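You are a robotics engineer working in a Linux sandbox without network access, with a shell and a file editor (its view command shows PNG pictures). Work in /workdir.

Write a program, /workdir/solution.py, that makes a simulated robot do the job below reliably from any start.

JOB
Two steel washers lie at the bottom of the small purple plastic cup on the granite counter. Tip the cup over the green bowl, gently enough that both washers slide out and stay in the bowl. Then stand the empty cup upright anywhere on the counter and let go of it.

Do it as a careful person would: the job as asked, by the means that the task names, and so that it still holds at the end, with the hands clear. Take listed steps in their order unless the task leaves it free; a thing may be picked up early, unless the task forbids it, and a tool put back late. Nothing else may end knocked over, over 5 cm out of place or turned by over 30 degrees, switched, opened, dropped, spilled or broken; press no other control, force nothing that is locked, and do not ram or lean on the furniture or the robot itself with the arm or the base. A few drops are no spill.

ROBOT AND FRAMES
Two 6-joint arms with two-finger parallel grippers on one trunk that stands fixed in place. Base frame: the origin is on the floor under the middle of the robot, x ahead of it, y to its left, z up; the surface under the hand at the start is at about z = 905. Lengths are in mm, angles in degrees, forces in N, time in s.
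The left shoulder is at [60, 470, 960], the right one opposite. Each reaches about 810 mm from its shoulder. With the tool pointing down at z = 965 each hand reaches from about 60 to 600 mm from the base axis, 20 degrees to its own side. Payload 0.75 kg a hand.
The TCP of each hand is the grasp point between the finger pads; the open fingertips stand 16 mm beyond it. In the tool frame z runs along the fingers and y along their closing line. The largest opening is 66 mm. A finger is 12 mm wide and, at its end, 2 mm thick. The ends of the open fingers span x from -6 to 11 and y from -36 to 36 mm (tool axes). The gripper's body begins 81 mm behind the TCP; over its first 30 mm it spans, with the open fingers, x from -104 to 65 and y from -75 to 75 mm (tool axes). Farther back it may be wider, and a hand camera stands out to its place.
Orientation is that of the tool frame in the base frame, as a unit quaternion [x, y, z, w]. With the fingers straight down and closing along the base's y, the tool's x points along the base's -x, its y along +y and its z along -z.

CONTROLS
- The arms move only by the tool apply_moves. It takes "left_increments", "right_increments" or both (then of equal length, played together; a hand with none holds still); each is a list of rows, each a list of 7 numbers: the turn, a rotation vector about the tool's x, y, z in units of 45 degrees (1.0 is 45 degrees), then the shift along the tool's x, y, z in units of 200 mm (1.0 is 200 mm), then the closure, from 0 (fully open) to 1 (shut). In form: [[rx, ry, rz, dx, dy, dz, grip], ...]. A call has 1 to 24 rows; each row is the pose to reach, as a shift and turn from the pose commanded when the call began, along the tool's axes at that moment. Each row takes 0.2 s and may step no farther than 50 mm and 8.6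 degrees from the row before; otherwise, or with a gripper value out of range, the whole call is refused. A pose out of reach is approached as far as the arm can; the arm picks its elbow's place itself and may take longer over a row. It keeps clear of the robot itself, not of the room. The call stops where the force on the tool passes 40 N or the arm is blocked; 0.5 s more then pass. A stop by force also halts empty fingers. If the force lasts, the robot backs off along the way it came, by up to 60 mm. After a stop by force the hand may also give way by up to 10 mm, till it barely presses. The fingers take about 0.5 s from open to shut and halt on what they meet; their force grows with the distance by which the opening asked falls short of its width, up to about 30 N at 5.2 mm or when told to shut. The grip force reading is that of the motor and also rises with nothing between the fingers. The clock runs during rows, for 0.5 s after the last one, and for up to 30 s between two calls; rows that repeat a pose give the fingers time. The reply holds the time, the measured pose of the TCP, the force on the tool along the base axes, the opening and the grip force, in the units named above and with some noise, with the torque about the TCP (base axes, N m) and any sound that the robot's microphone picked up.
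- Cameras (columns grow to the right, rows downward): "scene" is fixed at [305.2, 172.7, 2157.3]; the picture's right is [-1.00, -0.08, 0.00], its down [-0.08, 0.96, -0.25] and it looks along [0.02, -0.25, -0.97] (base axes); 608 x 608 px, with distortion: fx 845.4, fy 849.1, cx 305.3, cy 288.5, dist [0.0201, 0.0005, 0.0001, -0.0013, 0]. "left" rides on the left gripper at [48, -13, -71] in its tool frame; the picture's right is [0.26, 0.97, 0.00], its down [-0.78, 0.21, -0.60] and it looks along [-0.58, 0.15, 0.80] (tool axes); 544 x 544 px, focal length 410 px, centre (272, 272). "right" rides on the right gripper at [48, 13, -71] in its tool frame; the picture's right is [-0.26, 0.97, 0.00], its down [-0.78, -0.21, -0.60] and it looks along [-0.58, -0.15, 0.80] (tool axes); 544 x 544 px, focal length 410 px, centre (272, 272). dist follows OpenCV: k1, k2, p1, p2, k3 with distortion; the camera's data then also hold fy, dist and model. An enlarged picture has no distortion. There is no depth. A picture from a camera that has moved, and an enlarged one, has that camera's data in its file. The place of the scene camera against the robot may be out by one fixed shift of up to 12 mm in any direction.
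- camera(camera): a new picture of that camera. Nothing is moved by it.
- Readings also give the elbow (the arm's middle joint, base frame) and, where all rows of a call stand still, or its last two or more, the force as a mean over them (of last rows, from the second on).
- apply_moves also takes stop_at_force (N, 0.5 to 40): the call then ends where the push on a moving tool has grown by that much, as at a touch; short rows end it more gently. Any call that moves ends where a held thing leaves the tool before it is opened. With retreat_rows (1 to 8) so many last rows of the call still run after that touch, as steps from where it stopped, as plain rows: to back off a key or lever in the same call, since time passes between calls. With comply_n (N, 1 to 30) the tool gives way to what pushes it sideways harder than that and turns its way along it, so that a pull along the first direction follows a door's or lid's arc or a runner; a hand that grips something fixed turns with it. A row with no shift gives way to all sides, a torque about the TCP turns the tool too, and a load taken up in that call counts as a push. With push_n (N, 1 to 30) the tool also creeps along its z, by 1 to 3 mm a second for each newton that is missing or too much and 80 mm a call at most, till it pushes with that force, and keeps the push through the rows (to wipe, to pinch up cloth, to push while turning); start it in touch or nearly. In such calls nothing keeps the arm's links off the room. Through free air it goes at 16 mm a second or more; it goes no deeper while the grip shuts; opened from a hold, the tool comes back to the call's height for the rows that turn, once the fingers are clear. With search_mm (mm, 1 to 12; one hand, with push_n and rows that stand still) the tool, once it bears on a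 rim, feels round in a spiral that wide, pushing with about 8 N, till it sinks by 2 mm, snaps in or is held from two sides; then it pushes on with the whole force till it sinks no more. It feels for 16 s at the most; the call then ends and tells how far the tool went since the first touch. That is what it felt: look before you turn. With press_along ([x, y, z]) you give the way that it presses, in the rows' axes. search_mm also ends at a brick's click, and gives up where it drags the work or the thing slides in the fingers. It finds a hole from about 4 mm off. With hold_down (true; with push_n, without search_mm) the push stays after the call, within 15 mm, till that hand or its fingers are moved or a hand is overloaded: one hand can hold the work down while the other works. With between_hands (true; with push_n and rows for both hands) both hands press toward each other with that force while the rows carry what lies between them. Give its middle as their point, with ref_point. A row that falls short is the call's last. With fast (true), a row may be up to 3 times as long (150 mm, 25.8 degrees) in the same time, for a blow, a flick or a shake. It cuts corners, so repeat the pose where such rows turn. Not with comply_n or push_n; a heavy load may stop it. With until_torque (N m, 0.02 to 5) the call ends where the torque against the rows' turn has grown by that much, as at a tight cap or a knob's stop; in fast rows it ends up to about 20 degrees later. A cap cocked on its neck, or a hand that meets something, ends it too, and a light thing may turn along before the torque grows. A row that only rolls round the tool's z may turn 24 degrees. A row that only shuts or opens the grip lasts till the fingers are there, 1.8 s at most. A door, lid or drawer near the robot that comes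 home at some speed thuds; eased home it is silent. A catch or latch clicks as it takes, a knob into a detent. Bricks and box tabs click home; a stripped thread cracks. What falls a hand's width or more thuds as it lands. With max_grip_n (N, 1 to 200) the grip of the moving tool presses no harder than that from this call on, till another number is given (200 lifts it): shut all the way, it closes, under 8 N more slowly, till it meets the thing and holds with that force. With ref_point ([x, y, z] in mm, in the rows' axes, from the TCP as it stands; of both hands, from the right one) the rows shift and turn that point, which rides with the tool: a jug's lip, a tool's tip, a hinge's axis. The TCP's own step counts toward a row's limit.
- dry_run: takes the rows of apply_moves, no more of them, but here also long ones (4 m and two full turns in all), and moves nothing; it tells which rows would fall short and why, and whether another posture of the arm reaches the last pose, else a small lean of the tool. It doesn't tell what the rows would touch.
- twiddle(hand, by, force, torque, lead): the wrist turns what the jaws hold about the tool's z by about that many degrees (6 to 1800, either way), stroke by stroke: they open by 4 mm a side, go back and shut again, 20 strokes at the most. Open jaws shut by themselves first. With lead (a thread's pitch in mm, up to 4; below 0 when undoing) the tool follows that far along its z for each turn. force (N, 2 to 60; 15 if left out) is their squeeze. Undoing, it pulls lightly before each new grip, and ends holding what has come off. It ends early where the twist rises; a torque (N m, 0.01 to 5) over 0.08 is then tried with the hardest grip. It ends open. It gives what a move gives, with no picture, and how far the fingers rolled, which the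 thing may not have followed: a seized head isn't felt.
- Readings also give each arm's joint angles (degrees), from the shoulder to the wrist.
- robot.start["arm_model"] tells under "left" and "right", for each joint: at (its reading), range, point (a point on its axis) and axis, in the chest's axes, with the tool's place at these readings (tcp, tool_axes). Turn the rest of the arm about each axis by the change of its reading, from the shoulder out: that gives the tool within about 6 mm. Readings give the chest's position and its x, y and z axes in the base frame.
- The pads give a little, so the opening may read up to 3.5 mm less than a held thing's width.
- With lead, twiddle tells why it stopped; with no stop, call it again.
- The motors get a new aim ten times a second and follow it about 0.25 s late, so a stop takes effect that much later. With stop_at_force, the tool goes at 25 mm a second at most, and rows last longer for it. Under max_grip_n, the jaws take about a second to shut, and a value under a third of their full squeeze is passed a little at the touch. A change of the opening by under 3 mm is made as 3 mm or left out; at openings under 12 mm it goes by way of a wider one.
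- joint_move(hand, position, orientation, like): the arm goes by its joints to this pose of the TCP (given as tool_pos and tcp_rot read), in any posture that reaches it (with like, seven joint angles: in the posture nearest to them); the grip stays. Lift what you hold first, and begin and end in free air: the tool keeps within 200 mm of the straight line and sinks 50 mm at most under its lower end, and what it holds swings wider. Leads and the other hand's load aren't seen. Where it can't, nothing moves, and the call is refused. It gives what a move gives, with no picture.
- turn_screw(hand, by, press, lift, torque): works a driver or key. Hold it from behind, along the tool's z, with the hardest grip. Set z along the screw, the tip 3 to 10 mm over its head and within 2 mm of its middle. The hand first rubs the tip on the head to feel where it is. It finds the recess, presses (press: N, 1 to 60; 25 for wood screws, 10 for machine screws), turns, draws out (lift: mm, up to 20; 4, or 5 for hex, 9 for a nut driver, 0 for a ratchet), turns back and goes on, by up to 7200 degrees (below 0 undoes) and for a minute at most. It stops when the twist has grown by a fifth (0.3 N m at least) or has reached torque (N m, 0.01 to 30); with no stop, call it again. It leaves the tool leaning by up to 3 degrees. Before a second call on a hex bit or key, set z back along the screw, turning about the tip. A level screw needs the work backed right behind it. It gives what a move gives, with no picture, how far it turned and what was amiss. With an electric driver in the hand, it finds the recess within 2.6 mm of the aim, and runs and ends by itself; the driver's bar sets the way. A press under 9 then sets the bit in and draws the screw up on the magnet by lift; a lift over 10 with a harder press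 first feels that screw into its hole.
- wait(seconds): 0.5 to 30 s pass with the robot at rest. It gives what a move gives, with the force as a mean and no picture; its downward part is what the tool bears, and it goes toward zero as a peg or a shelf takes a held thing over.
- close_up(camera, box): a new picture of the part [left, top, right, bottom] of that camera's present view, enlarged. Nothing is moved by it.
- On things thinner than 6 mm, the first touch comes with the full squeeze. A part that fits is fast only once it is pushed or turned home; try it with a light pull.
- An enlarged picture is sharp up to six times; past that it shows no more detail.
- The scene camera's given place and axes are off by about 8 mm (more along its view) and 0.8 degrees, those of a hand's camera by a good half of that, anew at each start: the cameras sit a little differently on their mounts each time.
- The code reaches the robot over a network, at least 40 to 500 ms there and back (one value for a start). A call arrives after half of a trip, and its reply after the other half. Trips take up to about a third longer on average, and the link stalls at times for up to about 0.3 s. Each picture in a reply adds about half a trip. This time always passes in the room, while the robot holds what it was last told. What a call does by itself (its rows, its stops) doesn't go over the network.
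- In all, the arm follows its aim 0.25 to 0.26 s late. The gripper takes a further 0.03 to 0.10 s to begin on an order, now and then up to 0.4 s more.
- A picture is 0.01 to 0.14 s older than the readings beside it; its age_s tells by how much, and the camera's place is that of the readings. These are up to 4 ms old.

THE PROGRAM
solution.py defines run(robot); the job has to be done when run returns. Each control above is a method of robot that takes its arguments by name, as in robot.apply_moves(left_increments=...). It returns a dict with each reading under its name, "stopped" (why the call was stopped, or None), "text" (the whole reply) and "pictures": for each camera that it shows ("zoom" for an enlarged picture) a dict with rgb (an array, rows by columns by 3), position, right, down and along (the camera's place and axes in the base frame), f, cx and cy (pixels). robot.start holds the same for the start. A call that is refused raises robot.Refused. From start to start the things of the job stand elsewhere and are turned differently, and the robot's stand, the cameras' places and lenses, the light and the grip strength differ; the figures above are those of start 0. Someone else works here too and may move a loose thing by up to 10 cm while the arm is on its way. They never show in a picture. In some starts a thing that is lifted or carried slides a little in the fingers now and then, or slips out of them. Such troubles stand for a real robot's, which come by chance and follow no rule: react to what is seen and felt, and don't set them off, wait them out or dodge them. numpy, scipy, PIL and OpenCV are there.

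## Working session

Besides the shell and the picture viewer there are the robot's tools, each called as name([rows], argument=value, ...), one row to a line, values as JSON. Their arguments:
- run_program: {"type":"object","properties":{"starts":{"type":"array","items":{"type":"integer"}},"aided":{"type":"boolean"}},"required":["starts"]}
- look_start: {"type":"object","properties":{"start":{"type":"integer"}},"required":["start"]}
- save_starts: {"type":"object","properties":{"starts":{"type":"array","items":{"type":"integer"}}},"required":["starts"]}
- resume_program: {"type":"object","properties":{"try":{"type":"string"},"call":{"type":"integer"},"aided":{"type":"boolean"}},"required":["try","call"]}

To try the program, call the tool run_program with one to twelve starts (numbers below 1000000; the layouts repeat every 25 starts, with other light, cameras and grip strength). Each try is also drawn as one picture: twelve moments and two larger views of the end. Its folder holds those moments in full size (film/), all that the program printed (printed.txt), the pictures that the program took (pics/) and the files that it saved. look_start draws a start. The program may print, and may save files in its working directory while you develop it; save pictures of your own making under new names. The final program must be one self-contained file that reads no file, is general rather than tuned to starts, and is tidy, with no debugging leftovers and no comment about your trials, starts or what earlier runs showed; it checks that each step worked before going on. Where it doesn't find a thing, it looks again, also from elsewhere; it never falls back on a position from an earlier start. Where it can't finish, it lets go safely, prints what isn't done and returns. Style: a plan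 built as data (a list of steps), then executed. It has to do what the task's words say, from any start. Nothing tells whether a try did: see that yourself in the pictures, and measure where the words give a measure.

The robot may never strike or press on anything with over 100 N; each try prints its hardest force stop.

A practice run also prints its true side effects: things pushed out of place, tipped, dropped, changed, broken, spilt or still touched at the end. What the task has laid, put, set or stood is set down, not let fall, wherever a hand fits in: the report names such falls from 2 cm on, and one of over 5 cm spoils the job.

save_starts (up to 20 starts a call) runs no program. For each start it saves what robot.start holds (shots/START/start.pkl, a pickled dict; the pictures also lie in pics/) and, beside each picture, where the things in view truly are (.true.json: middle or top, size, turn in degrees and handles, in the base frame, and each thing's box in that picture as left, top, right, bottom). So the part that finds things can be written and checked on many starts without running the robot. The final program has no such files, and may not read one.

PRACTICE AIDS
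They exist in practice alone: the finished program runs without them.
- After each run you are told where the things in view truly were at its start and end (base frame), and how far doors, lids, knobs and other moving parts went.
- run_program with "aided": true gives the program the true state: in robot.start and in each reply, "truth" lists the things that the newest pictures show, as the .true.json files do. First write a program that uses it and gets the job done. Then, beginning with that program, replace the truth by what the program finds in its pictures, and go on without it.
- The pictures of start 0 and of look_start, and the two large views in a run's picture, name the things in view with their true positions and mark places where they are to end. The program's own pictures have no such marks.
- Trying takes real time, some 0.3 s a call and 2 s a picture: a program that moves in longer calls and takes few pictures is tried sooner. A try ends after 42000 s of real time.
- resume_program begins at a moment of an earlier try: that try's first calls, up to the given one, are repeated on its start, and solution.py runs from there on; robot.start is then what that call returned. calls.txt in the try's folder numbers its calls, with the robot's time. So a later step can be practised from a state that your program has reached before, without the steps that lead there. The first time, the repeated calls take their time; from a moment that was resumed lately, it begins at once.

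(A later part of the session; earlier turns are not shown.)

run_program(starts=[412,413,414,415,416,417,418,419,420,421,422,423])

```text
start 412: the program ran to its end; ended at 96 s after 67 calls; force stops 0; side effects: none; picture: runs/021_start412/film.png
truly, at the start (base frame, mm): toy cup middle [400.0, 119.0, 957.0], turned -90.0 degrees; cereal bowl middle [386.0, -130.0, 944.0], turned 116.0 degrees; washer middle [400.0, 119.0, 921.0], turned -90.0 degrees; granite counter top [480.0, 100.0, 914.0], turned -90.0 degrees; narrow cabinet drawer middle [481.0, 487.0, 775.0], slid to 0.0 (shut 0.0, open 400.0)
truly, at the end (base frame, mm): toy cup middle [401.0, 120.0, 957.0], turned -90.0 degrees; cereal bowl middle [386.0, -130.0, 944.0], turned 116.0 degrees; washer middle [388.0, -124.0, 931.0], turned -134.0 degrees; washer middle [376.0, -150.0, 931.0], turned -144.0 degrees; granite counter top [480.0, 100.0, 914.0], turned -90.0 degrees; narrow cabinet drawer middle [481.0, 487.0, 775.0], slid to 0.0 (shut 0.0, open 400.0)
truly, parts that move: narrow cabinet drawer slides from 0 (shut) to 400 (open) mm: 0 at the start, 0 to 0 on the way, 0 at the end
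Done: both washers are in the bowl and the empty cup stands on the counter.

start 413: the program ran to its end; ended at 100 s after 64 calls; force stops 0; side effects: none; picture: runs/021_start413/film.png
truly, at the start (base frame, mm): toy cup middle [400.0, 199.0, 957.0], turned -90.0 degrees; cereal bowl middle [445.0, -13.0, 944.0], turned -25.0 degrees; washer middle [400.0, 199.0, 921.0], turned -90.0 degrees; granite counter top [480.0, 0.0, 914.0], turned -90.0 degrees
truly, at the end (base frame, mm): toy cup middle [402.0, 199.0, 957.0], turned -93.0 degrees; cereal bowl middle [445.0, -13.0, 944.0], turned -25.0 degrees; washer middle [443.0, -18.0, 932.0], turned -19.0 degrees; washer middle [434.0, 4.0, 931.0], turned -18.0 degrees; granite counter top [480.0, 0.0, 914.0], turned -90.0 degrees
Done: both washers are in the bowl and the empty cup stands on the counter.

start 414: the program ran to its end; ended at 80 s after 61 calls; force stops 0; side effects: none; picture: runs/021_start414/film.png
truly, at the start (base frame, mm): toy cup middle [450.0, -31.0, 957.0], turned -90.0 degrees; cereal bowl middle [453.0, -186.0, 944.0], turned -50.0 degrees; washer middle [450.0, -31.0, 921.0], turned -90.0 degrees; granite counter top [530.0, -50.0, 914.0], turned -90.0 degrees
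truly, at the end (base frame, mm): toy cup middle [451.0, -31.0, 957.0], turned -89.0 degrees; cereal bowl middle [453.0, -186.0, 944.0], turned -50.0 degrees; washer middle [466.0, -190.0, 932.0], turned 49.0 degrees; washer middle [455.0, -178.0, 931.0], turned 57.0 degrees; granite counter top [530.0, -50.0, 914.0], turned -90.0 degrees
truly, parts that move: narrow cabinet drawer slides from 0 (shut) to 400 (open) mm: 0 at the start, 0 to 0 on the way, 0 at the end
Done: both washers are in the bowl and the empty cup stands on the counter.

start 415: the program ran to its end; ended at 175 s after 99 calls; force stops 0; side effects: none; picture: runs/021_start415/film.png
truly, at the start (base frame, mm): toy cup middle [547.0, 140.0, 957.0], turned -90.0 degrees; cereal bowl middle [496.0, -90.0, 944.0], turned -84.0 degrees; washer middle [547.0, 140.0, 921.0], turned -90.0 degrees; granite counter top [480.0, 0.0, 914.0], turned -90.0 degrees; toaster cancel button middle [516.0, 799.0, 961.0], slid to -0.0 (shut 0.0, open 3.0)
truly, at the end (base frame, mm): toy cup middle [409.0, 40.0, 957.0], turned -108.0 degrees; cereal bowl middle [496.0, -90.0, 944.0], turned -84.0 degrees; washer middle [498.0, -91.0, 933.0], turned 109.0 degrees; washer middle [492.0, -88.0, 931.0], turned 146.0 degrees; granite counter top [480.0, 0.0, 914.0], turned -90.0 degrees
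truly, parts that move: toaster cancel button slides from 0 (shut) to 3 (open) mm: -0 at the start, -0 to -0 on the way, -0 at the end; garbage disposal switch turns from -24 (shut) to 24 (open) degrees: -24 at the start, -24 to -24 on the way, -24 at the end
Done: both washers are in the bowl and the empty cup stands on the counter.

start 416: the program ran to its end; ended at 82 s after 65 calls; force stops 0; side effects: none; picture: runs/021_start416/film.png
truly, at the start (base frame, mm): toy cup middle [314.0, 40.0, 957.0], turned -90.0 degrees; cereal bowl middle [441.0, -130.0, 944.0], turned -16.0 degrees; washer middle [314.0, 40.0, 921.0], turned -90.0 degrees; granite counter top [480.0, -100.0, 914.0], turned -90.0 degrees; toaster dial middle [510.0, 769.0, 961.0], turned to 120.0 degrees (shut 0.0, open 240.0)
truly, at the end (base frame, mm): toy cup middle [314.0, 42.0, 957.0], turned -92.0 degrees; cereal bowl middle [441.0, -130.0, 944.0], turned -16.0 degrees; washer middle [447.0, -126.0, 931.0], turned 166.0 degrees; washer middle [428.0, -151.0, 931.0], turned 127.0 degrees; granite counter top [480.0, -100.0, 914.0], turned -90.0 degrees; toaster dial middle [510.0, 769.0, 961.0], turned to 120.0 degrees (shut 0.0, open 240.0)
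truly, parts that move: toaster dial turns from 0 (shut) to 240 (open) degrees: 120 at the start, 120 to 120 on the way, 120 at the end; narrow cabinet drawer slides from 0 (shut) to 400 (open) mm: 0 at the start, 0 to 0 on the way, 0 at the end
Done: both washers are in the bowl and the empty cup stands on the counter.

start 417: the program ran to its end; ended at 144 s after 104 calls; force stops 0; side effects: none; picture: runs/021_start417/film.png
truly, at the start (base frame, mm): toy cup middle [500.0, -52.0, 957.0], turned -90.0 degrees; cereal bowl middle [423.0, -176.0, 944.0], turned -96.0 degrees; washer middle [500.0, -52.0, 921.0], turned -90.0 degrees; granite counter top [580.0, -50.0, 914.0], turned -90.0 degrees; dishwasher start button middle [376.0, -375.0, 835.0], slid to -0.0 (shut 0.0, open 3.0)
truly, at the end (base frame, mm): toy cup middle [443.0, 43.0, 957.0], turned -103.0 degrees; cereal bowl middle [423.0, -176.0, 944.0], turned -96.0 degrees; washer middle [433.0, -162.0, 931.0], turned -120.0 degrees; washer middle [416.0, -184.0, 931.0], turned -168.0 degrees; granite counter top [580.0, -50.0, 914.0], turned -90.0 degrees; dishwasher start button middle [376.0, -375.0, 835.0], slid to -0.0 (shut 0.0, open 3.0)
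truly, parts that move: dishwasher start button slides from 0 (shut) to 3 (open) mm: -0 at the start, -0 to -0 on the way, -0 at the end; narrow cabinet drawer slides from 0 (shut) to 400 (open) mm: 0 at the start, 0 to 0 on the way, 0 at the end
Done: both washers are in the bowl and the empty cup stands on the counter.

start 418: the program ran to its end; ended at 98 s after 65 calls; force stops 0; side effects: none; picture: runs/021_start418/film.png
truly, at the start (base frame, mm): toy cup middle [450.0, 185.0, 957.0], turned -90.0 degrees; cereal bowl middle [435.0, -50.0, 944.0], turned 172.0 degrees; washer middle [450.0, 185.0, 921.0], turned -90.0 degrees; granite counter top [530.0, -50.0, 914.0], turned -90.0 degrees
truly, at the end (base frame, mm): toy cup middle [453.0, 186.0, 957.0], turned -100.0 degrees; cereal bowl middle [435.0, -50.0, 944.0], turned 172.0 degrees; washer middle [463.0, -59.0, 931.0], turned -83.0 degrees; washer middle [438.0, -58.0, 931.0], turned -159.0 degrees; granite counter top [530.0, -50.0, 914.0], turned -90.0 degrees
truly, parts that move: narrow cabinet drawer slides from 0 (shut) to 400 (open) mm: 0 at the start, 0 to 0 on the way, 0 at the end
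Done: both washers are in the bowl and the empty cup stands on the counter.

start 419: the program ran to its end; ended at 92 s after 64 calls; force stops 0; side effects: none; picture: runs/021_start419/film.png
truly, at the start (base frame, mm): toy cup middle [543.0, 140.0, 957.0], turned -90.0 degrees; cereal bowl middle [456.0, -27.0, 944.0], turned -86.0 degrees; washer middle [543.0, 140.0, 921.0], turned -90.0 degrees
truly, at the end (base frame, mm): toy cup middle [545.0, 140.0, 957.0], turned -101.0 degrees; cereal bowl middle [456.0, -27.0, 944.0], turned -86.0 degrees; washer middle [466.0, -4.0, 931.0], turned -45.0 degrees; washer middle [452.0, -32.0, 931.0], turned 161.0 degrees; granite counter top [530.0, 0.0, 914.0], turned -90.0 degrees
truly, parts that move: narrow cabinet drawer slides from 0 (shut) to 400 (open) mm: 0 at the start, 0 to 0 on the way, 0 at the end
Done: both washers are in the bowl and the empty cup stands on the counter.

start 420: the program ran to its end; ended at 86 s after 65 calls; force stops 0; side effects: none; picture: runs/021_start420/film.png
truly, at the start (base frame, mm): toy cup middle [450.0, -24.0, 957.0], turned -90.0 degrees; cereal bowl middle [533.0, -272.0, 944.0], turned 66.0 degrees; washer middle [450.0, -24.0, 921.0], turned -90.0 degrees; granite counter top [530.0, -100.0, 914.0], turned -90.0 degrees; toaster dial middle [560.0, 769.0, 961.0], turned to 120.0 degrees (shut 0.0, open 240.0)
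truly, at the end (base frame, mm): toy cup middle [453.0, -25.0, 957.0], turned -93.0 degrees; cereal bowl middle [533.0, -272.0, 944.0], turned 66.0 degrees; washer middle [507.0, -284.0, 931.0], turned -137.0 degrees; washer middle [528.0, -275.0, 931.0], turned 133.0 degrees; granite counter top [530.0, -100.0, 914.0], turned -90.0 degrees; toaster dial middle [560.0, 769.0, 961.0], turned to 120.0 degrees (shut 0.0, open 240.0)
truly, parts that move: toaster dial turns from 0 (shut) to 240 (open) degrees: 120 at the start, 120 to 120 on the way, 120 at the end; narrow cabinet drawer slides from 0 (shut) to 400 (open) mm: 0 at the start, 0 to 0 on the way, 0 at the end
Done: both washers are in the bowl and the empty cup stands on the counter.

start 421: the program ran to its end; ended at 88 s after 63 calls; force stops 0; side effects: none; picture: runs/021_start421/film.png
truly, at the start (base frame, mm): toy cup middle [523.0, 90.0, 957.0], turned -90.0 degrees; cereal bowl middle [415.0, -71.0, 944.0], turned 19.0 degrees; washer middle [523.0, 90.0, 921.0], turned -90.0 degrees
truly, at the end (base frame, mm): toy cup middle [524.0, 91.0, 957.0], turned -89.0 degrees; cereal bowl middle [415.0, -71.0, 944.0], turned 19.0 degrees; washer middle [434.0, -83.0, 931.0], turned 132.0 degrees; washer middle [399.0, -57.0, 931.0], turned 20.0 degrees; granite counter top [480.0, -50.0, 914.0], turned -90.0 degrees
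Done: both washers are in the bowl and the empty cup stands on the counter.

start 422: the program ran to its end; ended at 103 s after 66 calls; force stops 0; side effects: none; picture: runs/021_start422/film.png
truly, at the start (base frame, mm): toy cup middle [395.0, 140.0, 957.0], turned -90.0 degrees; cereal bowl middle [432.0, -29.0, 944.0], turned -103.0 degrees; washer middle [395.0, 140.0, 921.0], turned -90.0 degrees; granite counter top [530.0, 0.0, 914.0], turned -90.0 degrees
truly, at the end (base frame, mm): toy cup middle [397.0, 142.0, 957.0], turned -106.0 degrees; cereal bowl middle [432.0, -29.0, 944.0], turned -103.0 degrees; washer middle [425.0, -53.0, 932.0], turned -54.0 degrees; washer middle [417.0, -33.0, 931.0], turned -36.0 degrees; granite counter top [530.0, 0.0, 914.0], turned -90.0 degrees
truly, parts that move: narrow cabinet drawer slides from 0 (shut) to 400 (open) mm: 0 at the start, 0 to 0 on the way, 0 at the end
Done: both washers are in the bowl and the empty cup stands on the counter.

start 423: the program ran to its end; ended at 87 s after 65 calls; force stops 0; side effects: none; picture: runs/021_start423/film.png
truly, at the start (base frame, mm): toy cup middle [450.0, -71.0, 957.0], turned -90.0 degrees; cereal bowl middle [540.0, -261.0, 944.0], turned -162.0 degrees; washer middle [450.0, -71.0, 921.0], turned -90.0 degrees; granite counter top [530.0, -100.0, 914.0], turned -90.0 degrees; toaster cancel button middle [566.0, 699.0, 961.0], slid to -0.0 (shut 0.0, open 3.0)
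truly, at the end (base frame, mm): toy cup middle [449.0, -73.0, 957.0], turned -103.0 degrees; cereal bowl middle [540.0, -261.0, 944.0], turned -162.0 degrees; washer middle [547.0, -264.0, 933.0], turned 138.0 degrees; washer middle [535.0, -263.0, 931.0], turned 129.0 degrees; granite counter top [530.0, -100.0, 914.0], turned -90.0 degrees; toaster cancel button middle [566.0, 699.0, 961.0], slid to -0.0 (shut 0.0, open 3.0)
truly, parts that move: toaster cancel button slides from 0 (shut) to 3 (open) mm: -0 at the start, -0 to -0 on the way, -0 at the end; narrow cabinet drawer slides from 0 (shut) to 400 (open) mm: 0 at the start, 0 to 0 on the way, 0 at the end
Done: both washers are in the bowl and the empty cup stands on the counter.
```

View /workdir/runs/021_start415/film.png

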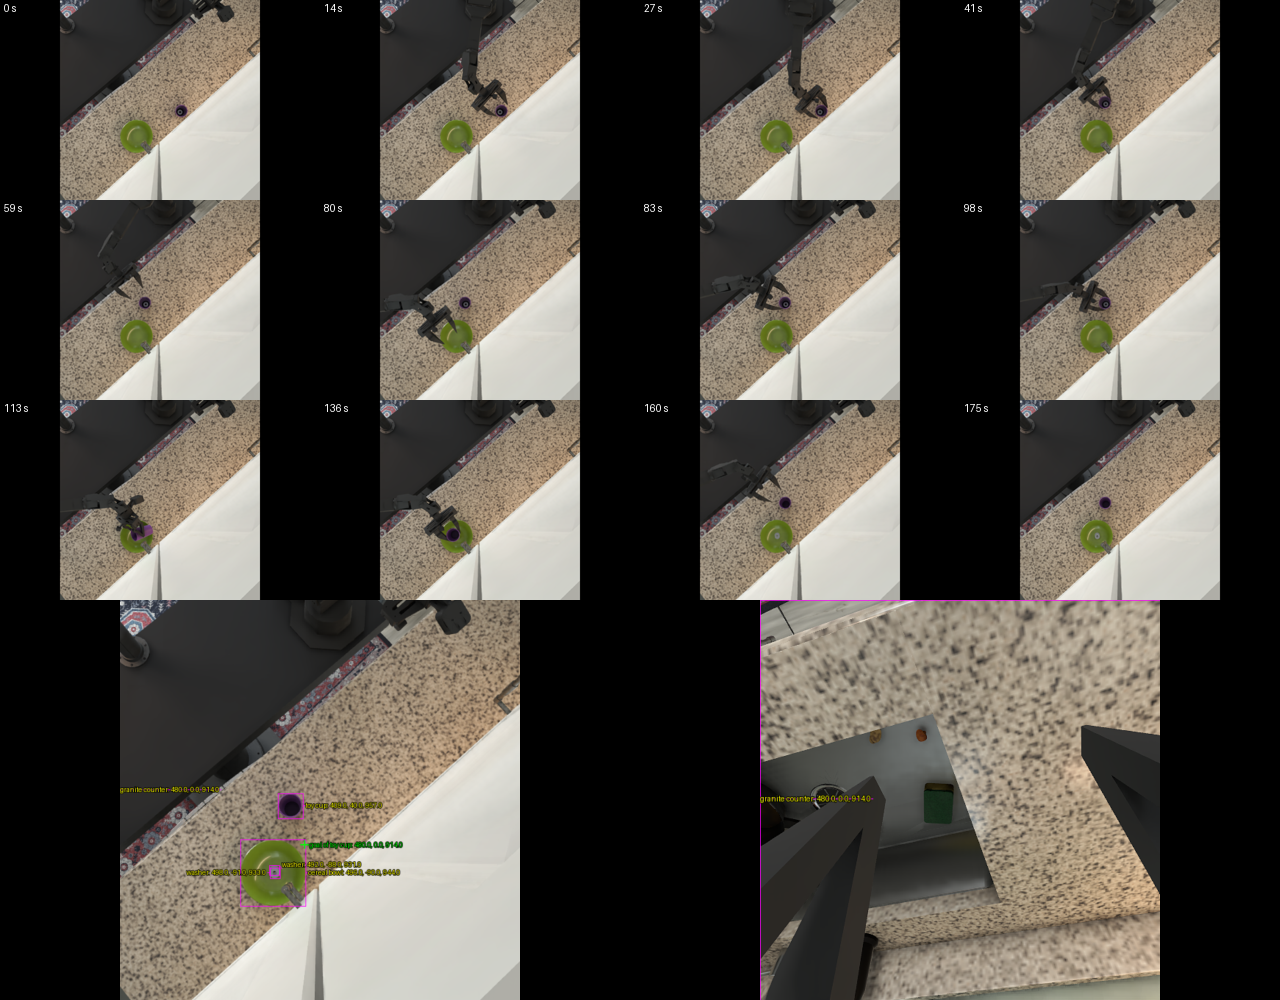

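View /workdir/runs/021_start417/film.png

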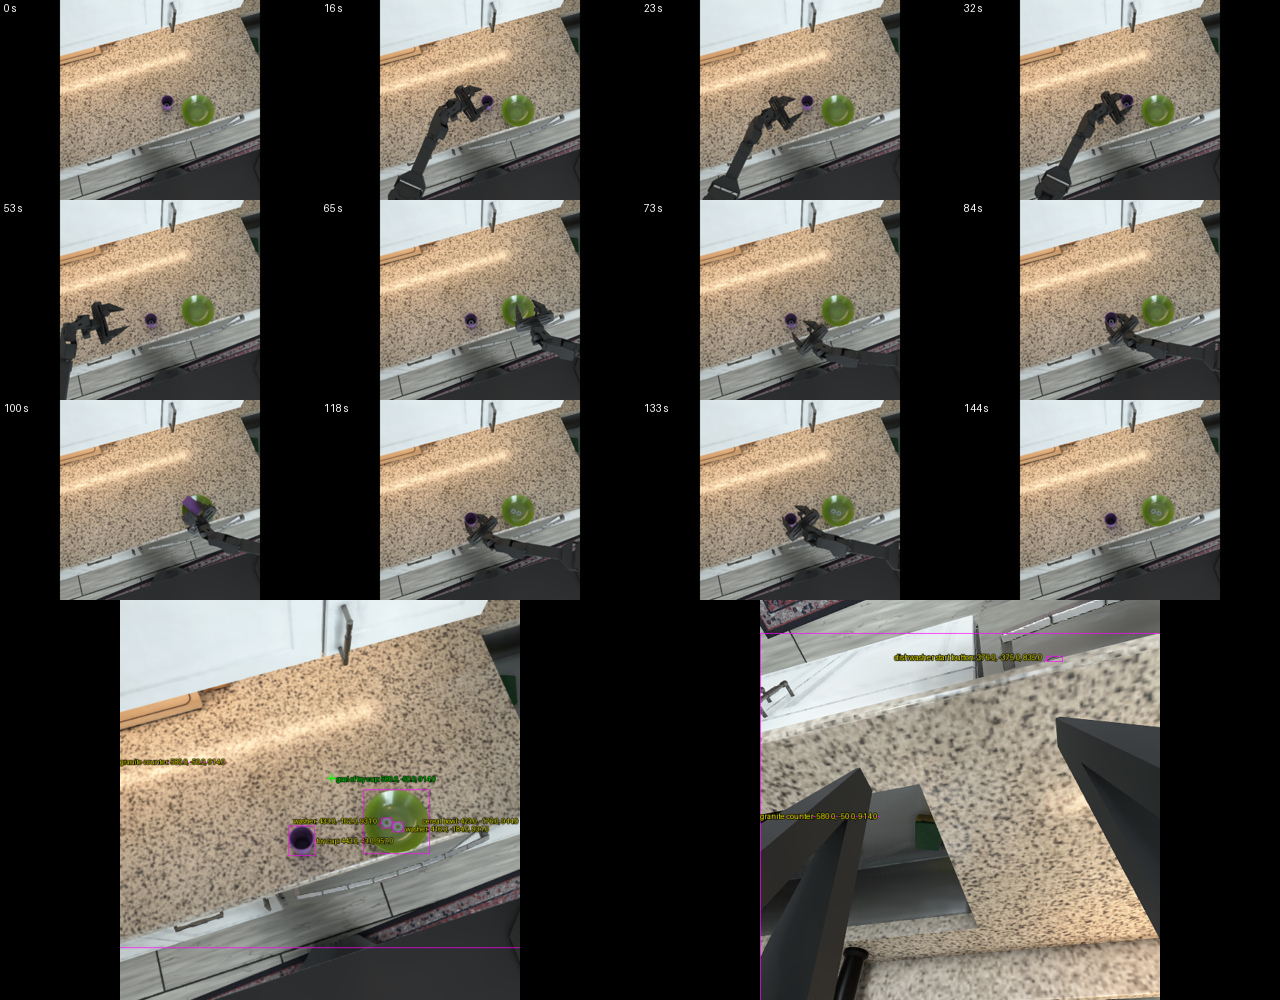

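View /workdir/runs/020_start407/pics/070_right.png

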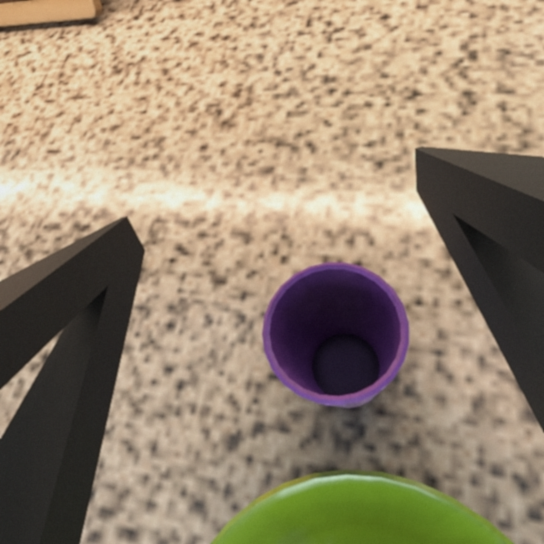

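```bash
cd /workdir && cat solution.py | sed -n 1,520p
```

```text
"""Tip the washers from the purple cup into the green bowl, then stand the cup on the counter.

The cup is taken from the side with the hand camera on top, where it looks into the cup.
Half a roll of the wrist then turns the cup's mouth down, low over the middle of the bowl.
Lengths are in mm, angles in degrees. A pose is a 4 x 4 matrix, a path an array of poses.
The pose of the cup or the bowl has its origin in the foot and its z along the axis.
"""
import cv2
import numpy as np
from scipy.ndimage import map_coordinates
from scipy.optimize import least_squares
from scipy.spatial.transform import Rotation

UP = np.array([0.0, 0.0, 1.0])
LEVEL = np.array([1.0, 1.0, 0.0])
COUNTER_Z = 914.0

# The things, as rings of (height, radius).
CUP_HEIGHT = 85.0
CUP = np.array([(0.0, 21.0), (CUP_HEIGHT, 27.5)])
BOWL = np.array([(16.0, 36.0), (60.0, 74.5)])
CUP_FLOOR = 6.0
WASHER_AREA = 390.0

# The hand in its tool frame, one half of it: a finger's outline, and spheres (x, y, z, radius).
FINGER = np.array([(-14.6, 36.2, -24), (-1.9, 33, 16), (7.8, 33, 16), (7.8, 34.8, 16), (13.4, 44.2, -9)])
HALF_HAND = np.array([
    (3, 35, 10, 8), (0, 40, -20, 16), (15, 43, -52, 16), (-16, 43, -52, 16),
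    (8, 62, -90, 18), (-12, 62, -90, 18), (15, 25, -92, 18), (-22, 25, -92, 18),
    (54, 14, -84, 13), (-97, 12, -103, 12), (-106, 12, -116, 12), (-72, 10, -120, 20),
    (0, 0, -130, 38), (0, 0, -200, 40)], float)
HAND = np.vstack([HALF_HAND, HALF_HAND * [1, -1, 1, 1]])

GRIP_HEIGHT = 58.0
GRIP_FORCE = 12.0
GRIP_PITCHES = (33.0, 42.0, 52.0)
PAD = np.array([2.0, 0.0, 1.0])
HEADING_OFFSETS = np.array([12, 20, 30, 42, 55, 70, -12, -20, -30, -42, -55, -70])
APPROACH = ((55.0, 95.0), (54.0, 40.0), (24.0, 16.0), (0.0, 0.0))   # behind and above the grip
CUP_VIEW = np.array([-66.0, 0.0, 43.0])         # where the right hand has the top of a thing to look into it
BOWL_VIEW = np.array([-100.0, -20.0, 80.0])
POUR_TILTS = (113.0, 130.0)
MARGIN = 15.0
CENTRED = 15.0                                  # a thing's tilt is only trusted in a picture this well aimed
RELAY_COST = 2.5                                # of standing the cup elsewhere first, in units of Arm.strain
STRAIN_LIMIT = 8.0
ATTEMPTS = 7

# How far the joints rest from their command when they fall and rise; refined from the readings.
LAG = np.array([(0.2, 0.0, 0.4, 0.0, 0.3, 0.4), (-0.1, -1.5, -0.4, 0.0, -0.1, -0.2)])
SHOULDER_LAG_PER_MM = np.array([0.0043, 0.0028])


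class Trouble(Exception):
    """A step did not work."""


# ---------------------------------------------------------------- geometry

def unit(v):
    return v / np.linalg.norm(v, axis=-1, keepdims=True)


def turn(axis, degrees):
    vector = np.multiply.outer(np.radians(degrees), np.eye(3)["xyz".index(axis)])
    return Rotation.from_rotvec(vector).as_matrix()


def swing(a, b):
    """The smallest turn that takes direction a to direction b."""
    a, b = unit(a), unit(b)
    return Rotation.from_quat([*np.cross(a, b), 1 + a @ b]).as_matrix()


def make_pose(position, axes=np.eye(3)):
    shape = np.broadcast_shapes(np.shape(position)[:-1], np.shape(axes)[:-2])
    pose = np.tile(np.eye(4), shape + (1, 1))
    pose[..., :3, :3], pose[..., :3, 3] = axes, position
    return pose


def shifted(pose, shift):
    return make_pose(pose[..., :3, 3] + shift, pose[..., :3, :3])


def carried(pose, points):
    """Points given in a pose's frame, in the outer frame."""
    return points @ np.swapaxes(pose[..., :3, :3], -1, -2) + pose[..., None, :3, 3]


def tilt(pose):
    return np.degrees(np.arccos(np.clip(pose[..., 2, 2], -1, 1)))


def upright(pose):
    return make_pose(pose[:3, 3])


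def mouth(cup):
    return cup[..., :3, 3] + CUP_HEIGHT * cup[..., :3, 2]


def grip_pitch(held):
    """How far down the fingers point when the cup that they hold is upright."""
    return np.degrees(np.arctan2(-held[2, 2], held[0, 2]))


def aim(heading, pitch, roll=180.0):
    """Tool axes for fingers that point to a heading and down by pitch; roll 180 has the camera on top."""
    return turn("z", heading) @ turn("y", pitch) @ turn("x", roll) @ turn("y", 90.0)


def bearing(vector):
    return np.degrees(np.arctan2(vector[..., 1], vector[..., 0]))


def line(start, end, mm=15.0, degrees=4.0):
    """A straight path in steps of at most that size, without its start."""
    shift = end[:3, 3] - start[:3, 3]
    twist = Rotation.from_matrix(end[:3, :3] @ start[:3, :3].T).as_rotvec()
    count = int(max(np.linalg.norm(shift) / mm, np.degrees(np.linalg.norm(twist)) / degrees)) + 1
    part = np.arange(1, count + 1)[:, None] / count
    return make_pose(start[:3, 3] + part * shift, Rotation.from_rotvec(part * twist).as_matrix() @ start[:3, :3])


def rings(shape, count=48):
    angles = np.linspace(0, 2 * np.pi, count, endpoint=False)
    return np.vstack([np.c_[r * np.cos(angles), r * np.sin(angles), np.full(count, h)] for h, r in shape])


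def hand_with(held):
    """The spheres of the hand and of the cup that it holds."""
    points = carried(held, rings(np.linspace(*CUP, 4), 12))
    return np.vstack([HAND, np.c_[points, np.ones(len(points))]])


def lift_needed(path, spheres, floor, things):
    """How far each pose must rise to keep its margin over the counter and the (shape, pose) things."""
    centres, radii = carried(path, spheres[:, :3]), spheres[:, 3] + MARGIN
    lowest = np.broadcast_to(radii, centres.shape[:-1])
    for shape, pose in things:
        distance = np.linalg.norm(centres[..., :2] - pose[:2, 3], axis=-1)
        for height, radius in np.linspace(*shape, 7):
            room = radii ** 2 - (distance - radius) ** 2
            lowest = np.maximum(lowest, np.where(room > 0, height + np.sqrt(np.abs(room)), 0))
    return (floor + lowest - centres[..., 2]).max(axis=-1)


def ramped(lift, slope):
    """The lowest heights above these that change by at most slope a step."""
    steps = np.arange(len(lift))
    return (lift - slope * np.abs(steps - steps[:, None])).max(axis=1)


# ---------------------------------------------------------------- vision

class View:
    """A picture without distortion, and its camera."""

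    def __init__(self, picture):
        self.rgb = np.asarray(picture["rgb"], np.uint8)
        self.position = np.array(picture["position"], float)
        self.axes = np.array([picture["right"], picture["down"], picture["along"]], float).T
        self.focal = np.array([picture["f"], picture.get("fy", picture["f"])], float)
        self.centre = np.array([picture["cx"], picture["cy"]], float) - 0.5
        if picture.get("dist") is not None:
            lens = np.vstack([np.c_[np.diag(self.focal), self.centre], UP])
            self.rgb = cv2.undistort(self.rgb, lens, np.array(picture["dist"], float))
        self.smooth = cv2.GaussianBlur(self.rgb.astype(np.float32), (0, 0), 1.0)

    def project(self, points):
        local = (points - self.position) @ self.axes
        return local[..., :2] / np.maximum(local[..., 2:], 5.0) * self.focal + self.centre

    def ray(self, pixel):
        return self.axes @ np.append((pixel - self.centre) / self.focal, 1.0)


def purple(view):
    r, g, b = cv2.split(view.smooth)
    level = np.maximum(r, b) + 15
    return (b - g > 0.13 * level) & (r - g > 0.08 * level) & (b > 0.75 * r)


def green(view):
    r, g, b = cv2.split(view.smooth)
    return (g - b > 0.3 * (g + 15)) & (g > 0.99 * r) & (r > b)


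def outside(points, cloud):
    """How far each pixel lies outside the convex hull of a cloud of pixels."""
    corners = cloud[cv2.convexHull(cloud.astype(np.float32), returnPoints=False)[:, 0]]
    edges = np.roll(corners, -1, axis=0) - corners
    normals = unit(np.c_[edges[:, 1], -edges[:, 0]])
    return (points @ normals.T - np.sum(corners * normals, axis=1)).max(axis=-1)


def patches(view, colour, gap):
    """The (pixels, sharp outer edge) of a colour's largest patches; those less than gap apart count as one."""
    mask = cv2.morphologyEx(colour(view).astype(np.uint8), cv2.MORPH_OPEN, np.ones((3, 3), np.uint8))
    contrast = cv2.morphologyEx(np.log(view.smooth + 15), cv2.MORPH_GRADIENT, np.ones((7, 7), np.uint8))
    sharp = np.pad(contrast.max(axis=2)[4:-4, 4:-4] > 0.22, 4)
    count, labels = cv2.connectedComponents(cv2.dilate(mask, np.ones((gap, gap), np.uint8)))
    areas = np.bincount(labels[mask > 0], minlength=count)
    for label in np.argsort(-areas)[:3]:
        if areas[label] < 120:
            return
        patch = mask * (labels == label)
        edge = np.vstack(cv2.findContours(patch, cv2.RETR_EXTERNAL, cv2.CHAIN_APPROX_NONE)[0])[:, 0]
        edge = edge[sharp[edge[:, 1], edge[:, 0]]].astype(float)
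        if len(edge) > 30:
            yield np.argwhere(patch)[::1 + areas[label] // 1500, ::-1], edge[::1 + len(edge) // 400]


def misfit(edge, cloud):
    """How far each edge pixel lies from a model's outline or from its rim, the cloud's second half."""
    whole, rim = outside(edge, cloud), outside(edge, cloud[len(cloud) // 2:])
    return np.where(np.abs(rim) < np.abs(whole), rim, whole)


def support(pixels, edge, cloud):
    """The share of a model's round along which edge pixels lie; none if much of the patch lies beyond it."""
    slack = 1.2 + 0.008 * np.ptp(cloud, axis=0).min()
    if np.mean(outside(pixels, cloud) > 2 * slack) > 0.15:
        return 0.0
    spokes = edge[np.abs(misfit(edge, cloud)) < slack] - (cloud.min(axis=0) + cloud.max(axis=0)) / 2
    return len(np.unique(bearing(spokes) // 10)) / 36


def find_level(view, colour, shape, plane, least=0.45, gap=7):
    """The pose of a thing on a plane, tried at its origin first; None if too little of its round shows."""
    model, camera = rings(shape), (view.position - plane[:3, 3]) @ plane[:3, :3]

    def cloud(place):
        return view.project(carried(plane, model + [*place, 0]))

    for pixels, edge in patches(view, colour, gap):
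        edge = edge[outside(edge, edge) > -2.0]
        ray = view.ray(edge.mean(axis=0)) @ plane[:3, :3]
        if ray[2] > -0.1:
            continue
        guess = (camera + ray * (shape[:, 0].mean() - camera[2]) / ray[2])[:2]
        grid = guess + np.mgrid[-11:12, -11:12].reshape(2, -1).T * shape[-1, 1] / 10
        slack = max(5.0, np.ptp(cloud(guess), axis=0).min() / 25)
        distances = np.array([outside(edge, cloud(place)) for place in grid])
        best = grid[np.abs(np.clip(distances, -slack, 3 * slack)).sum(axis=1).argmin()]
        for start in (np.zeros(2), best):
            place = least_squares(lambda p: outside(edge, cloud(p)), start, loss="cauchy", max_nfev=40).x
            if support(pixels, edge, cloud(place)) > least:
                return plane @ make_pose([*place, 0])
    return None


def find_near(view, colour, shape, expected, stiffness=0.5):
    """A thing's full pose from its outline at close range, or None; stiffness holds its axis."""
    model, height = rings(shape), shape[-1, 0]

    def pose(values):
        axes = expected[:3, :3] @ Rotation.from_rotvec([*values[3:], 0], degrees=True).as_matrix()
        return make_pose(values[:3] - height * axes[:, 2], axes)

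    def cloud(values):
        return view.project(carried(pose(values), model))

    def fit(edge, guess, measure):
        return least_squares(lambda v: np.r_[measure(edge, cloud(v)), np.repeat(stiffness * v[3:], 20) / 20],
                             guess, loss="cauchy", f_scale=1.5, max_nfev=40)

    start = np.r_[expected[:3, 3] + height * expected[:3, 2], 0, 0]
    depth = (start[:3] - view.position) @ view.axes[:, 2]
    for pixels, edge in patches(view, colour, 15):
        hull = edge[outside(edge, edge) > -2.0]
        across = depth * (view.ray(hull.mean(axis=0)) - view.ray(cloud(start).mean(axis=0)))
        guesses = [start, *(fit(hull, guess, outside).x for guess in (start, start + np.r_[across, 0, 0]))]
        best = min((fit(edge, guess, misfit) for guess in guesses), key=lambda result: result.cost).x
        if support(pixels, edge, cloud(best)) > 0.3:
            return make_pose(pose(best)[:3, 3], swing(UP, pose(best)[:3, 2]))
    return None


def top_view(view, pose, height, radius):
    """The picture as seen from above in a plane of a thing, one pixel a millimetre."""
    grid = np.moveaxis(np.mgrid[-radius:radius + 1, -radius:radius + 1], 0, -1)
    pixels = view.project(carried(pose, np.dstack([grid, np.full(grid.shape[:2], height)])))
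    return cv2.remap(view.smooth, pixels.astype(np.float32), None, cv2.INTER_LINEAR)


def disc(radius, size):
    return np.hypot(*np.mgrid[-size:size + 1, -size:size + 1]) <= radius


def washer_in_cup(view, cup):
    """Whether the middle of the cup's dark floor is covered by something bright."""
    shade = top_view(view, cup, CUP_FLOOR, 17)[..., 1] + 3
    return np.percentile(shade[disc(10, 17)], 65) > 3.2 * np.percentile(shade[disc(17, 17)], 15)


def steel_in_bowl(view, bowl):
    """The grey area on the bowl's green floor, in washers."""
    _, g, b = cv2.split(top_view(view, bowl, BOWL[0, 0] + 2, 42) + 1)
    grey = disc(42, 42) & (b / g > np.median(b / g) + 0.25)
    return cv2.morphologyEx(grey.astype(np.uint8), cv2.MORPH_OPEN, disc(2, 2).astype(np.uint8)).sum() / WASHER_AREA


def free_places(view, sample, size=440, step=35):
    """Places with bare counter all round them, known by its colour and grain in the strip through a sample place."""
    r, g, b = cv2.split(np.log(top_view(view, make_pose(sample), 0.0, size) + 15))
    looks = cv2.blur(np.dstack([g, r - b, r - g, np.abs(np.gradient(g, axis=1))]), (40, 5))
    looks[..., 3] = np.log(looks[..., 3] + 1e-3)
    middle = slice(size - 300, size + 300)
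    usual = np.median(looks[size - 10:size + 40, middle], axis=(0, 1))
    unlike = (np.abs(looks - usual) / [0.45, 0.15, 0.08, 0.5]).max(axis=2)
    past_edge = np.flatnonzero((unlike[:size - 20, middle] < 1).mean(axis=1) < 0.15)
    bare = cv2.morphologyEx((unlike < 2).astype(np.uint8), cv2.MORPH_CLOSE, np.ones((15, 1), np.uint8))
    bare[:past_edge.max(initial=0) + 15] = 0
    free = cv2.erode(bare, disc(45, 45).astype(np.uint8), borderValue=0)
    return sample + np.insert(np.argwhere(free[::step, ::step]) * step - size, 2, 0, axis=1)


def mount_error(view, tool):
    """How far a hand camera sits from its given place (tool axes), from where it sees the open fingers."""
    shade = np.clip(view.rgb.astype(np.float32).mean(axis=2), 55, 110)
    error = np.zeros(3)
    for step, reach, blur, gap in ((1.5, 10, 4.0, 6.0), (0.4, 5, 1.5, 2.5)):
        image = cv2.GaussianBlur(shade, (0, 0), blur)
        span = slice(-reach, reach + 1)
        grid = error + step * np.mgrid[span, span, span].reshape(3, -1).T
        contrast = np.zeros(len(grid))
        for side in (-1, 1):
            for corner, count in ((0, 24), (1, 10), (3, 16)):
                points = np.linspace(FINGER[corner], FINGER[corner + 1], count) * [1, side, 1]
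                pixels = view.project(carried(tool, points - grid[:, None]))
                normal = side * unit(pixels[:, -1:] - pixels[:, :1])[..., ::-1] * [1, -1]
                for sign in (1, -1):
                    columns, rows = np.moveaxis(pixels + sign * gap * normal, -1, 0)
                    contrast += sign * map_coordinates(image, [rows, columns], order=1, mode="nearest").sum(axis=1)
        error = grid[contrast.argmax()]
    return error


# ---------------------------------------------------------------- arms

class Arm:
    """One arm: its kinematics, its readings and its moves."""

    def __init__(self, robot, side):
        self.robot, self.side = robot, side
        model = robot.start["arm_model"][side]
        points = np.array(model["point"])
        self.sense = np.sign(model["axis"][0][2])
        links = (points[[3, 5]] - points[[1, 3]]) @ turn("z", self.sense * model["at"][0])
        slopes = bearing(links[:, [0, 2]])
        self.shoulder = points[1] + robot.start["chest position"]
        self.upper, self.fore = np.linalg.norm(links, axis=1)
        self.hand = np.linalg.norm(model["tcp"] - points[5])
        self.zeros = model["at"][1] + slopes[0], model["at"][3] - slopes[0] + slopes[1]
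        self.limits = np.delete(np.array(model["range"]), 2, axis=0)
        self.lag, self.rising = LAG.copy(), np.zeros(6, int)
        self.closure = 0.0
        self.mount_errors = []
        self.read(robot.start)
        self.goal = self.command = self.pose
        self.rest = make_pose(self.shoulder + [240, 0, 220], aim(0.0, 90.0, 0.0))

    def joints(self, path):
        """The six joint angles for each pose, and how far the arm is from full stretch."""
        wrist = path[:, :3, 3] - self.hand * path[:, :3, 2] - self.shoulder
        span = np.linalg.norm(wrist, axis=1)
        rise = np.degrees(np.arcsin(wrist[:, 2] / span))

        def corner(near, far):
            return np.degrees(np.arccos(np.clip((near ** 2 + span ** 2 - far ** 2) / (2 * near * span), -1, 1)))

        upper, fore = rise + corner(self.upper, self.fore), rise - corner(self.fore, self.upper)
        local = turn("y", fore) @ turn("z", -bearing(wrist)) @ path[:, :3, :3] @ turn("y", -90.0)
        angles = np.c_[self.sense * bearing(wrist), self.zeros[0] - upper, self.zeros[1] + upper - fore,
                       self.sense * np.degrees(np.arctan2(local[:, 1, 0], -local[:, 2, 0])),
                       np.degrees(np.arccos(np.clip(local[:, 0, 0], -1, 1))),
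                       self.sense * np.degrees(np.arctan2(local[:, 0, 1], local[:, 0, 2]))]
        return angles, self.upper + self.fore - span

    def poses(self, angles):
        """The pose of the tool for each row of joint angles."""
        upper = turn("z", self.sense * angles[:, 0]) @ turn("y", angles[:, 1] - self.zeros[0])
        fore = upper @ turn("y", angles[:, 2] - self.zeros[1])
        axes = fore @ turn("x", self.sense * angles[:, 3]) @ aim(0.0, angles[:, 4], self.sense * angles[:, 5])
        wrist = self.shoulder + self.upper * upper[:, :, 0] + self.fore * fore[:, :, 0]
        return make_pose(wrist + self.hand * axes[:, :, 2], axes)

    def strain(self, path):
        """A cost that grows without bound toward full stretch, a straight wrist or a joint's end."""
        angles, slack = self.joints(path)
        room = np.minimum(angles - self.limits[:, 0], self.limits[:, 1] - angles).min()
        margins = np.array([slack.min() - 2, angles[:, 4].min() - 8, room - 1])
        if margins.min() <= 0 or np.abs(np.diff(angles, axis=0)).max(initial=0) > 60:
            return np.inf
        return np.maximum(0, [68, 32, 29] / margins - 1) @ [1.5, 1.5, 1.0]

    def headings(self, place):
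        return bearing(place - self.shoulder) + HEADING_OFFSETS

    def read(self, reply):
        axes = Rotation.from_quat(reply[self.side + "_tcp_rot"]).as_matrix()
        self.pose = make_pose(reply[self.side + "_tool_pos"], axes)
        self.angles = np.delete(reply[self.side + "_joint angles"], 2)
        self.width = reply[self.side + "_gripper_width"]
        self.force = np.array(reply.get(self.side + "_mean force", reply[self.side + "_contact_force"]))

    def send(self, path, **options):
        """Command these poses as they are; a stop on the way is trouble."""
        path = np.concatenate([line(a, b, 48.0, 8.3) for a, b in zip([self.command, *path], path)])
        for first in range(0, len(path), 24):
            part = path[first:first + 24]
            steps = np.linalg.inv(self.command) @ part
            turns = Rotation.from_matrix(steps[:, :3, :3]).as_rotvec(degrees=True)
            rows = np.c_[turns / 45, steps[:, :3, 3] / 200, np.full(len(part), self.closure)]
            reply = self.robot.apply_moves(**{self.side + "_increments": rows.tolist()}, **options)
            self.read(reply)
            if reply["stopped"]:
                self.read(self.robot.wait(seconds=1.5))
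                self.goal = self.command = self.pose
                raise Trouble(f"the {self.side} arm was stopped: {reply['stopped']}")
            self.command = part[-1]

    def follow(self, path):
        """Move along a path, with each joint's command led ahead by what its friction holds it back."""
        for part in np.array_split(path, len(path) // 24 + 1):
            wanted = self.joints(part)[0]
            reach = np.linalg.norm((part[:, :3, 3] - 100 * part[:, :3, 2] - self.shoulder)[:, :2], axis=1)
            commands, last, turned_at = wanted.copy(), self.angles, self.angles
            for row, command, distance in zip(wanted, commands, reach):
                moves = np.abs(row - last) > 0.12
                rising = np.where(moves, row > last, self.rising)
                turned_at = np.where(rising != self.rising, last, turned_at)
                self.rising, last = rising, np.where(moves, row, last)
                command -= self.lag[rising, range(6)]
                command[1] -= SHOULDER_LAG_PER_MM[rising[1]] * distance
            self.send(self.poses(commands))
            self.goal = part[-1]
            error = self.angles - wanted[-1]
            driven = (np.abs(last - turned_at) > 0.4) | ((error < 0) == self.rising)
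            self.lag[self.rising, range(6)] += np.where(driven, 0.7 * np.clip(error, -1.5, 1.5), 0)

    def go(self, target, mm=15.0):
        """Go straight to a pose and settle there."""
        self.follow(line(self.goal, target, mm))
        for _ in range(2):
            if np.linalg.norm(target[:3, 3] - self.pose[:3, 3]) > 2.5:
                self.follow(target[None])

    def travel(self, target):
        """Go to a pose by turning all joints evenly, with the whole hand higher than the cup."""
        ends = self.joints(np.array([self.goal, target]))[0]
        change = ends[1] - ends[0]
        path = self.poses(np.linspace(*ends, int(max(np.linalg.norm(change) / 6, np.abs(change[:3]).max() / 3)) + 2))
        lift = np.maximum(lift_needed(path, HAND, COUNTER_Z + CUP_HEIGHT + 30, []), 0)
        lift[[0, -1]] = 0
        self.follow(shifted(path, np.outer(lift, UP))[1:])

    def park(self):
        if np.linalg.norm((self.goal - self.rest)[:3, 3]) > 80:
            self.travel(self.rest)

    def is_low(self):
        """Whether any part of the hand is down among the things on the counter."""
        return lift_needed(self.goal, HAND, COUNTER_Z + CUP_HEIGHT + 15, []) > 0

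    def lower_to_touch(self):
        """Lower in small steps until the hand stalls or slides down the cup's taper, then ease off."""
        heights, width = [self.pose[2, 3]], self.width
        while len(heights) < 4 or (heights[-4] - heights[-1] > 2.3 and self.width > width - 1.5):
            if len(heights) > 20:
                self.goal = self.pose
                raise Trouble("nothing was felt under the hand")
            self.send([shifted(self.command, -2.0 * UP)] * 2)
            heights.append(self.pose[2, 3])
        self.send([shifted(self.command, 5.0 * UP)])
        self.goal = self.pose

    def draw_back(self):
        """Leave the way the hand approaches a grip."""
        ahead = turn("z", bearing(self.goal[:3, 2]))[:, 0]
        stations = [shifted(self.goal, above * UP - behind * ahead) for behind, above in APPROACH[::-1]]
        self.follow(np.concatenate([line(a, b, 9.0) for a, b in zip(stations, stations[1:])]))

    def grip(self, closure):
        self.closure = closure
        self.send([self.command] * 5, max_grip_n=GRIP_FORCE)

    def look(self):
        """A picture of the hand camera, whose place is corrected whenever the fingers are open and free."""
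        view = View(self.robot.camera(camera=self.side)["pictures"][self.side])
        if not self.mount_errors or (self.closure == 0 and not self.is_low()):
            self.mount_errors.append(mount_error(view, self.pose))
        view.position += self.pose[:3, :3] @ np.median(self.mount_errors, axis=0)
        return view


# ---------------------------------------------------------------- motion planning

def cheapest(choices):
    return min((c for c in choices if np.isfinite(c[0])), key=lambda c: c[0], default=None)


def bowl_zone(bowl):
    """The bowl as an obstacle, with room for an error in its place."""
    return [(BOWL, bowl), (BOWL + [0, 12], bowl)]


def look_pose(arm, thing, shape, heading):
    """The tool's pose from which the hand camera looks down into a thing."""
    axes, view = aim(heading, GRIP_PITCHES[0]), CUP_VIEW if shape is CUP else BOWL_VIEW
    return thing @ make_pose(shape[-1, 0] * UP - axes @ (view * [1, arm.sense, 1]), axes)


def approach_path(cup, heading, pitch):
    """The stations from behind and above the cup down to the grip."""
    axes, ahead = aim(heading, pitch), turn("z", heading)[:, 0]
    grip = GRIP_HEIGHT * UP - axes @ PAD
    return cup @ make_pose([grip - behind * ahead + above * UP for behind, above in APPROACH], axes)
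```

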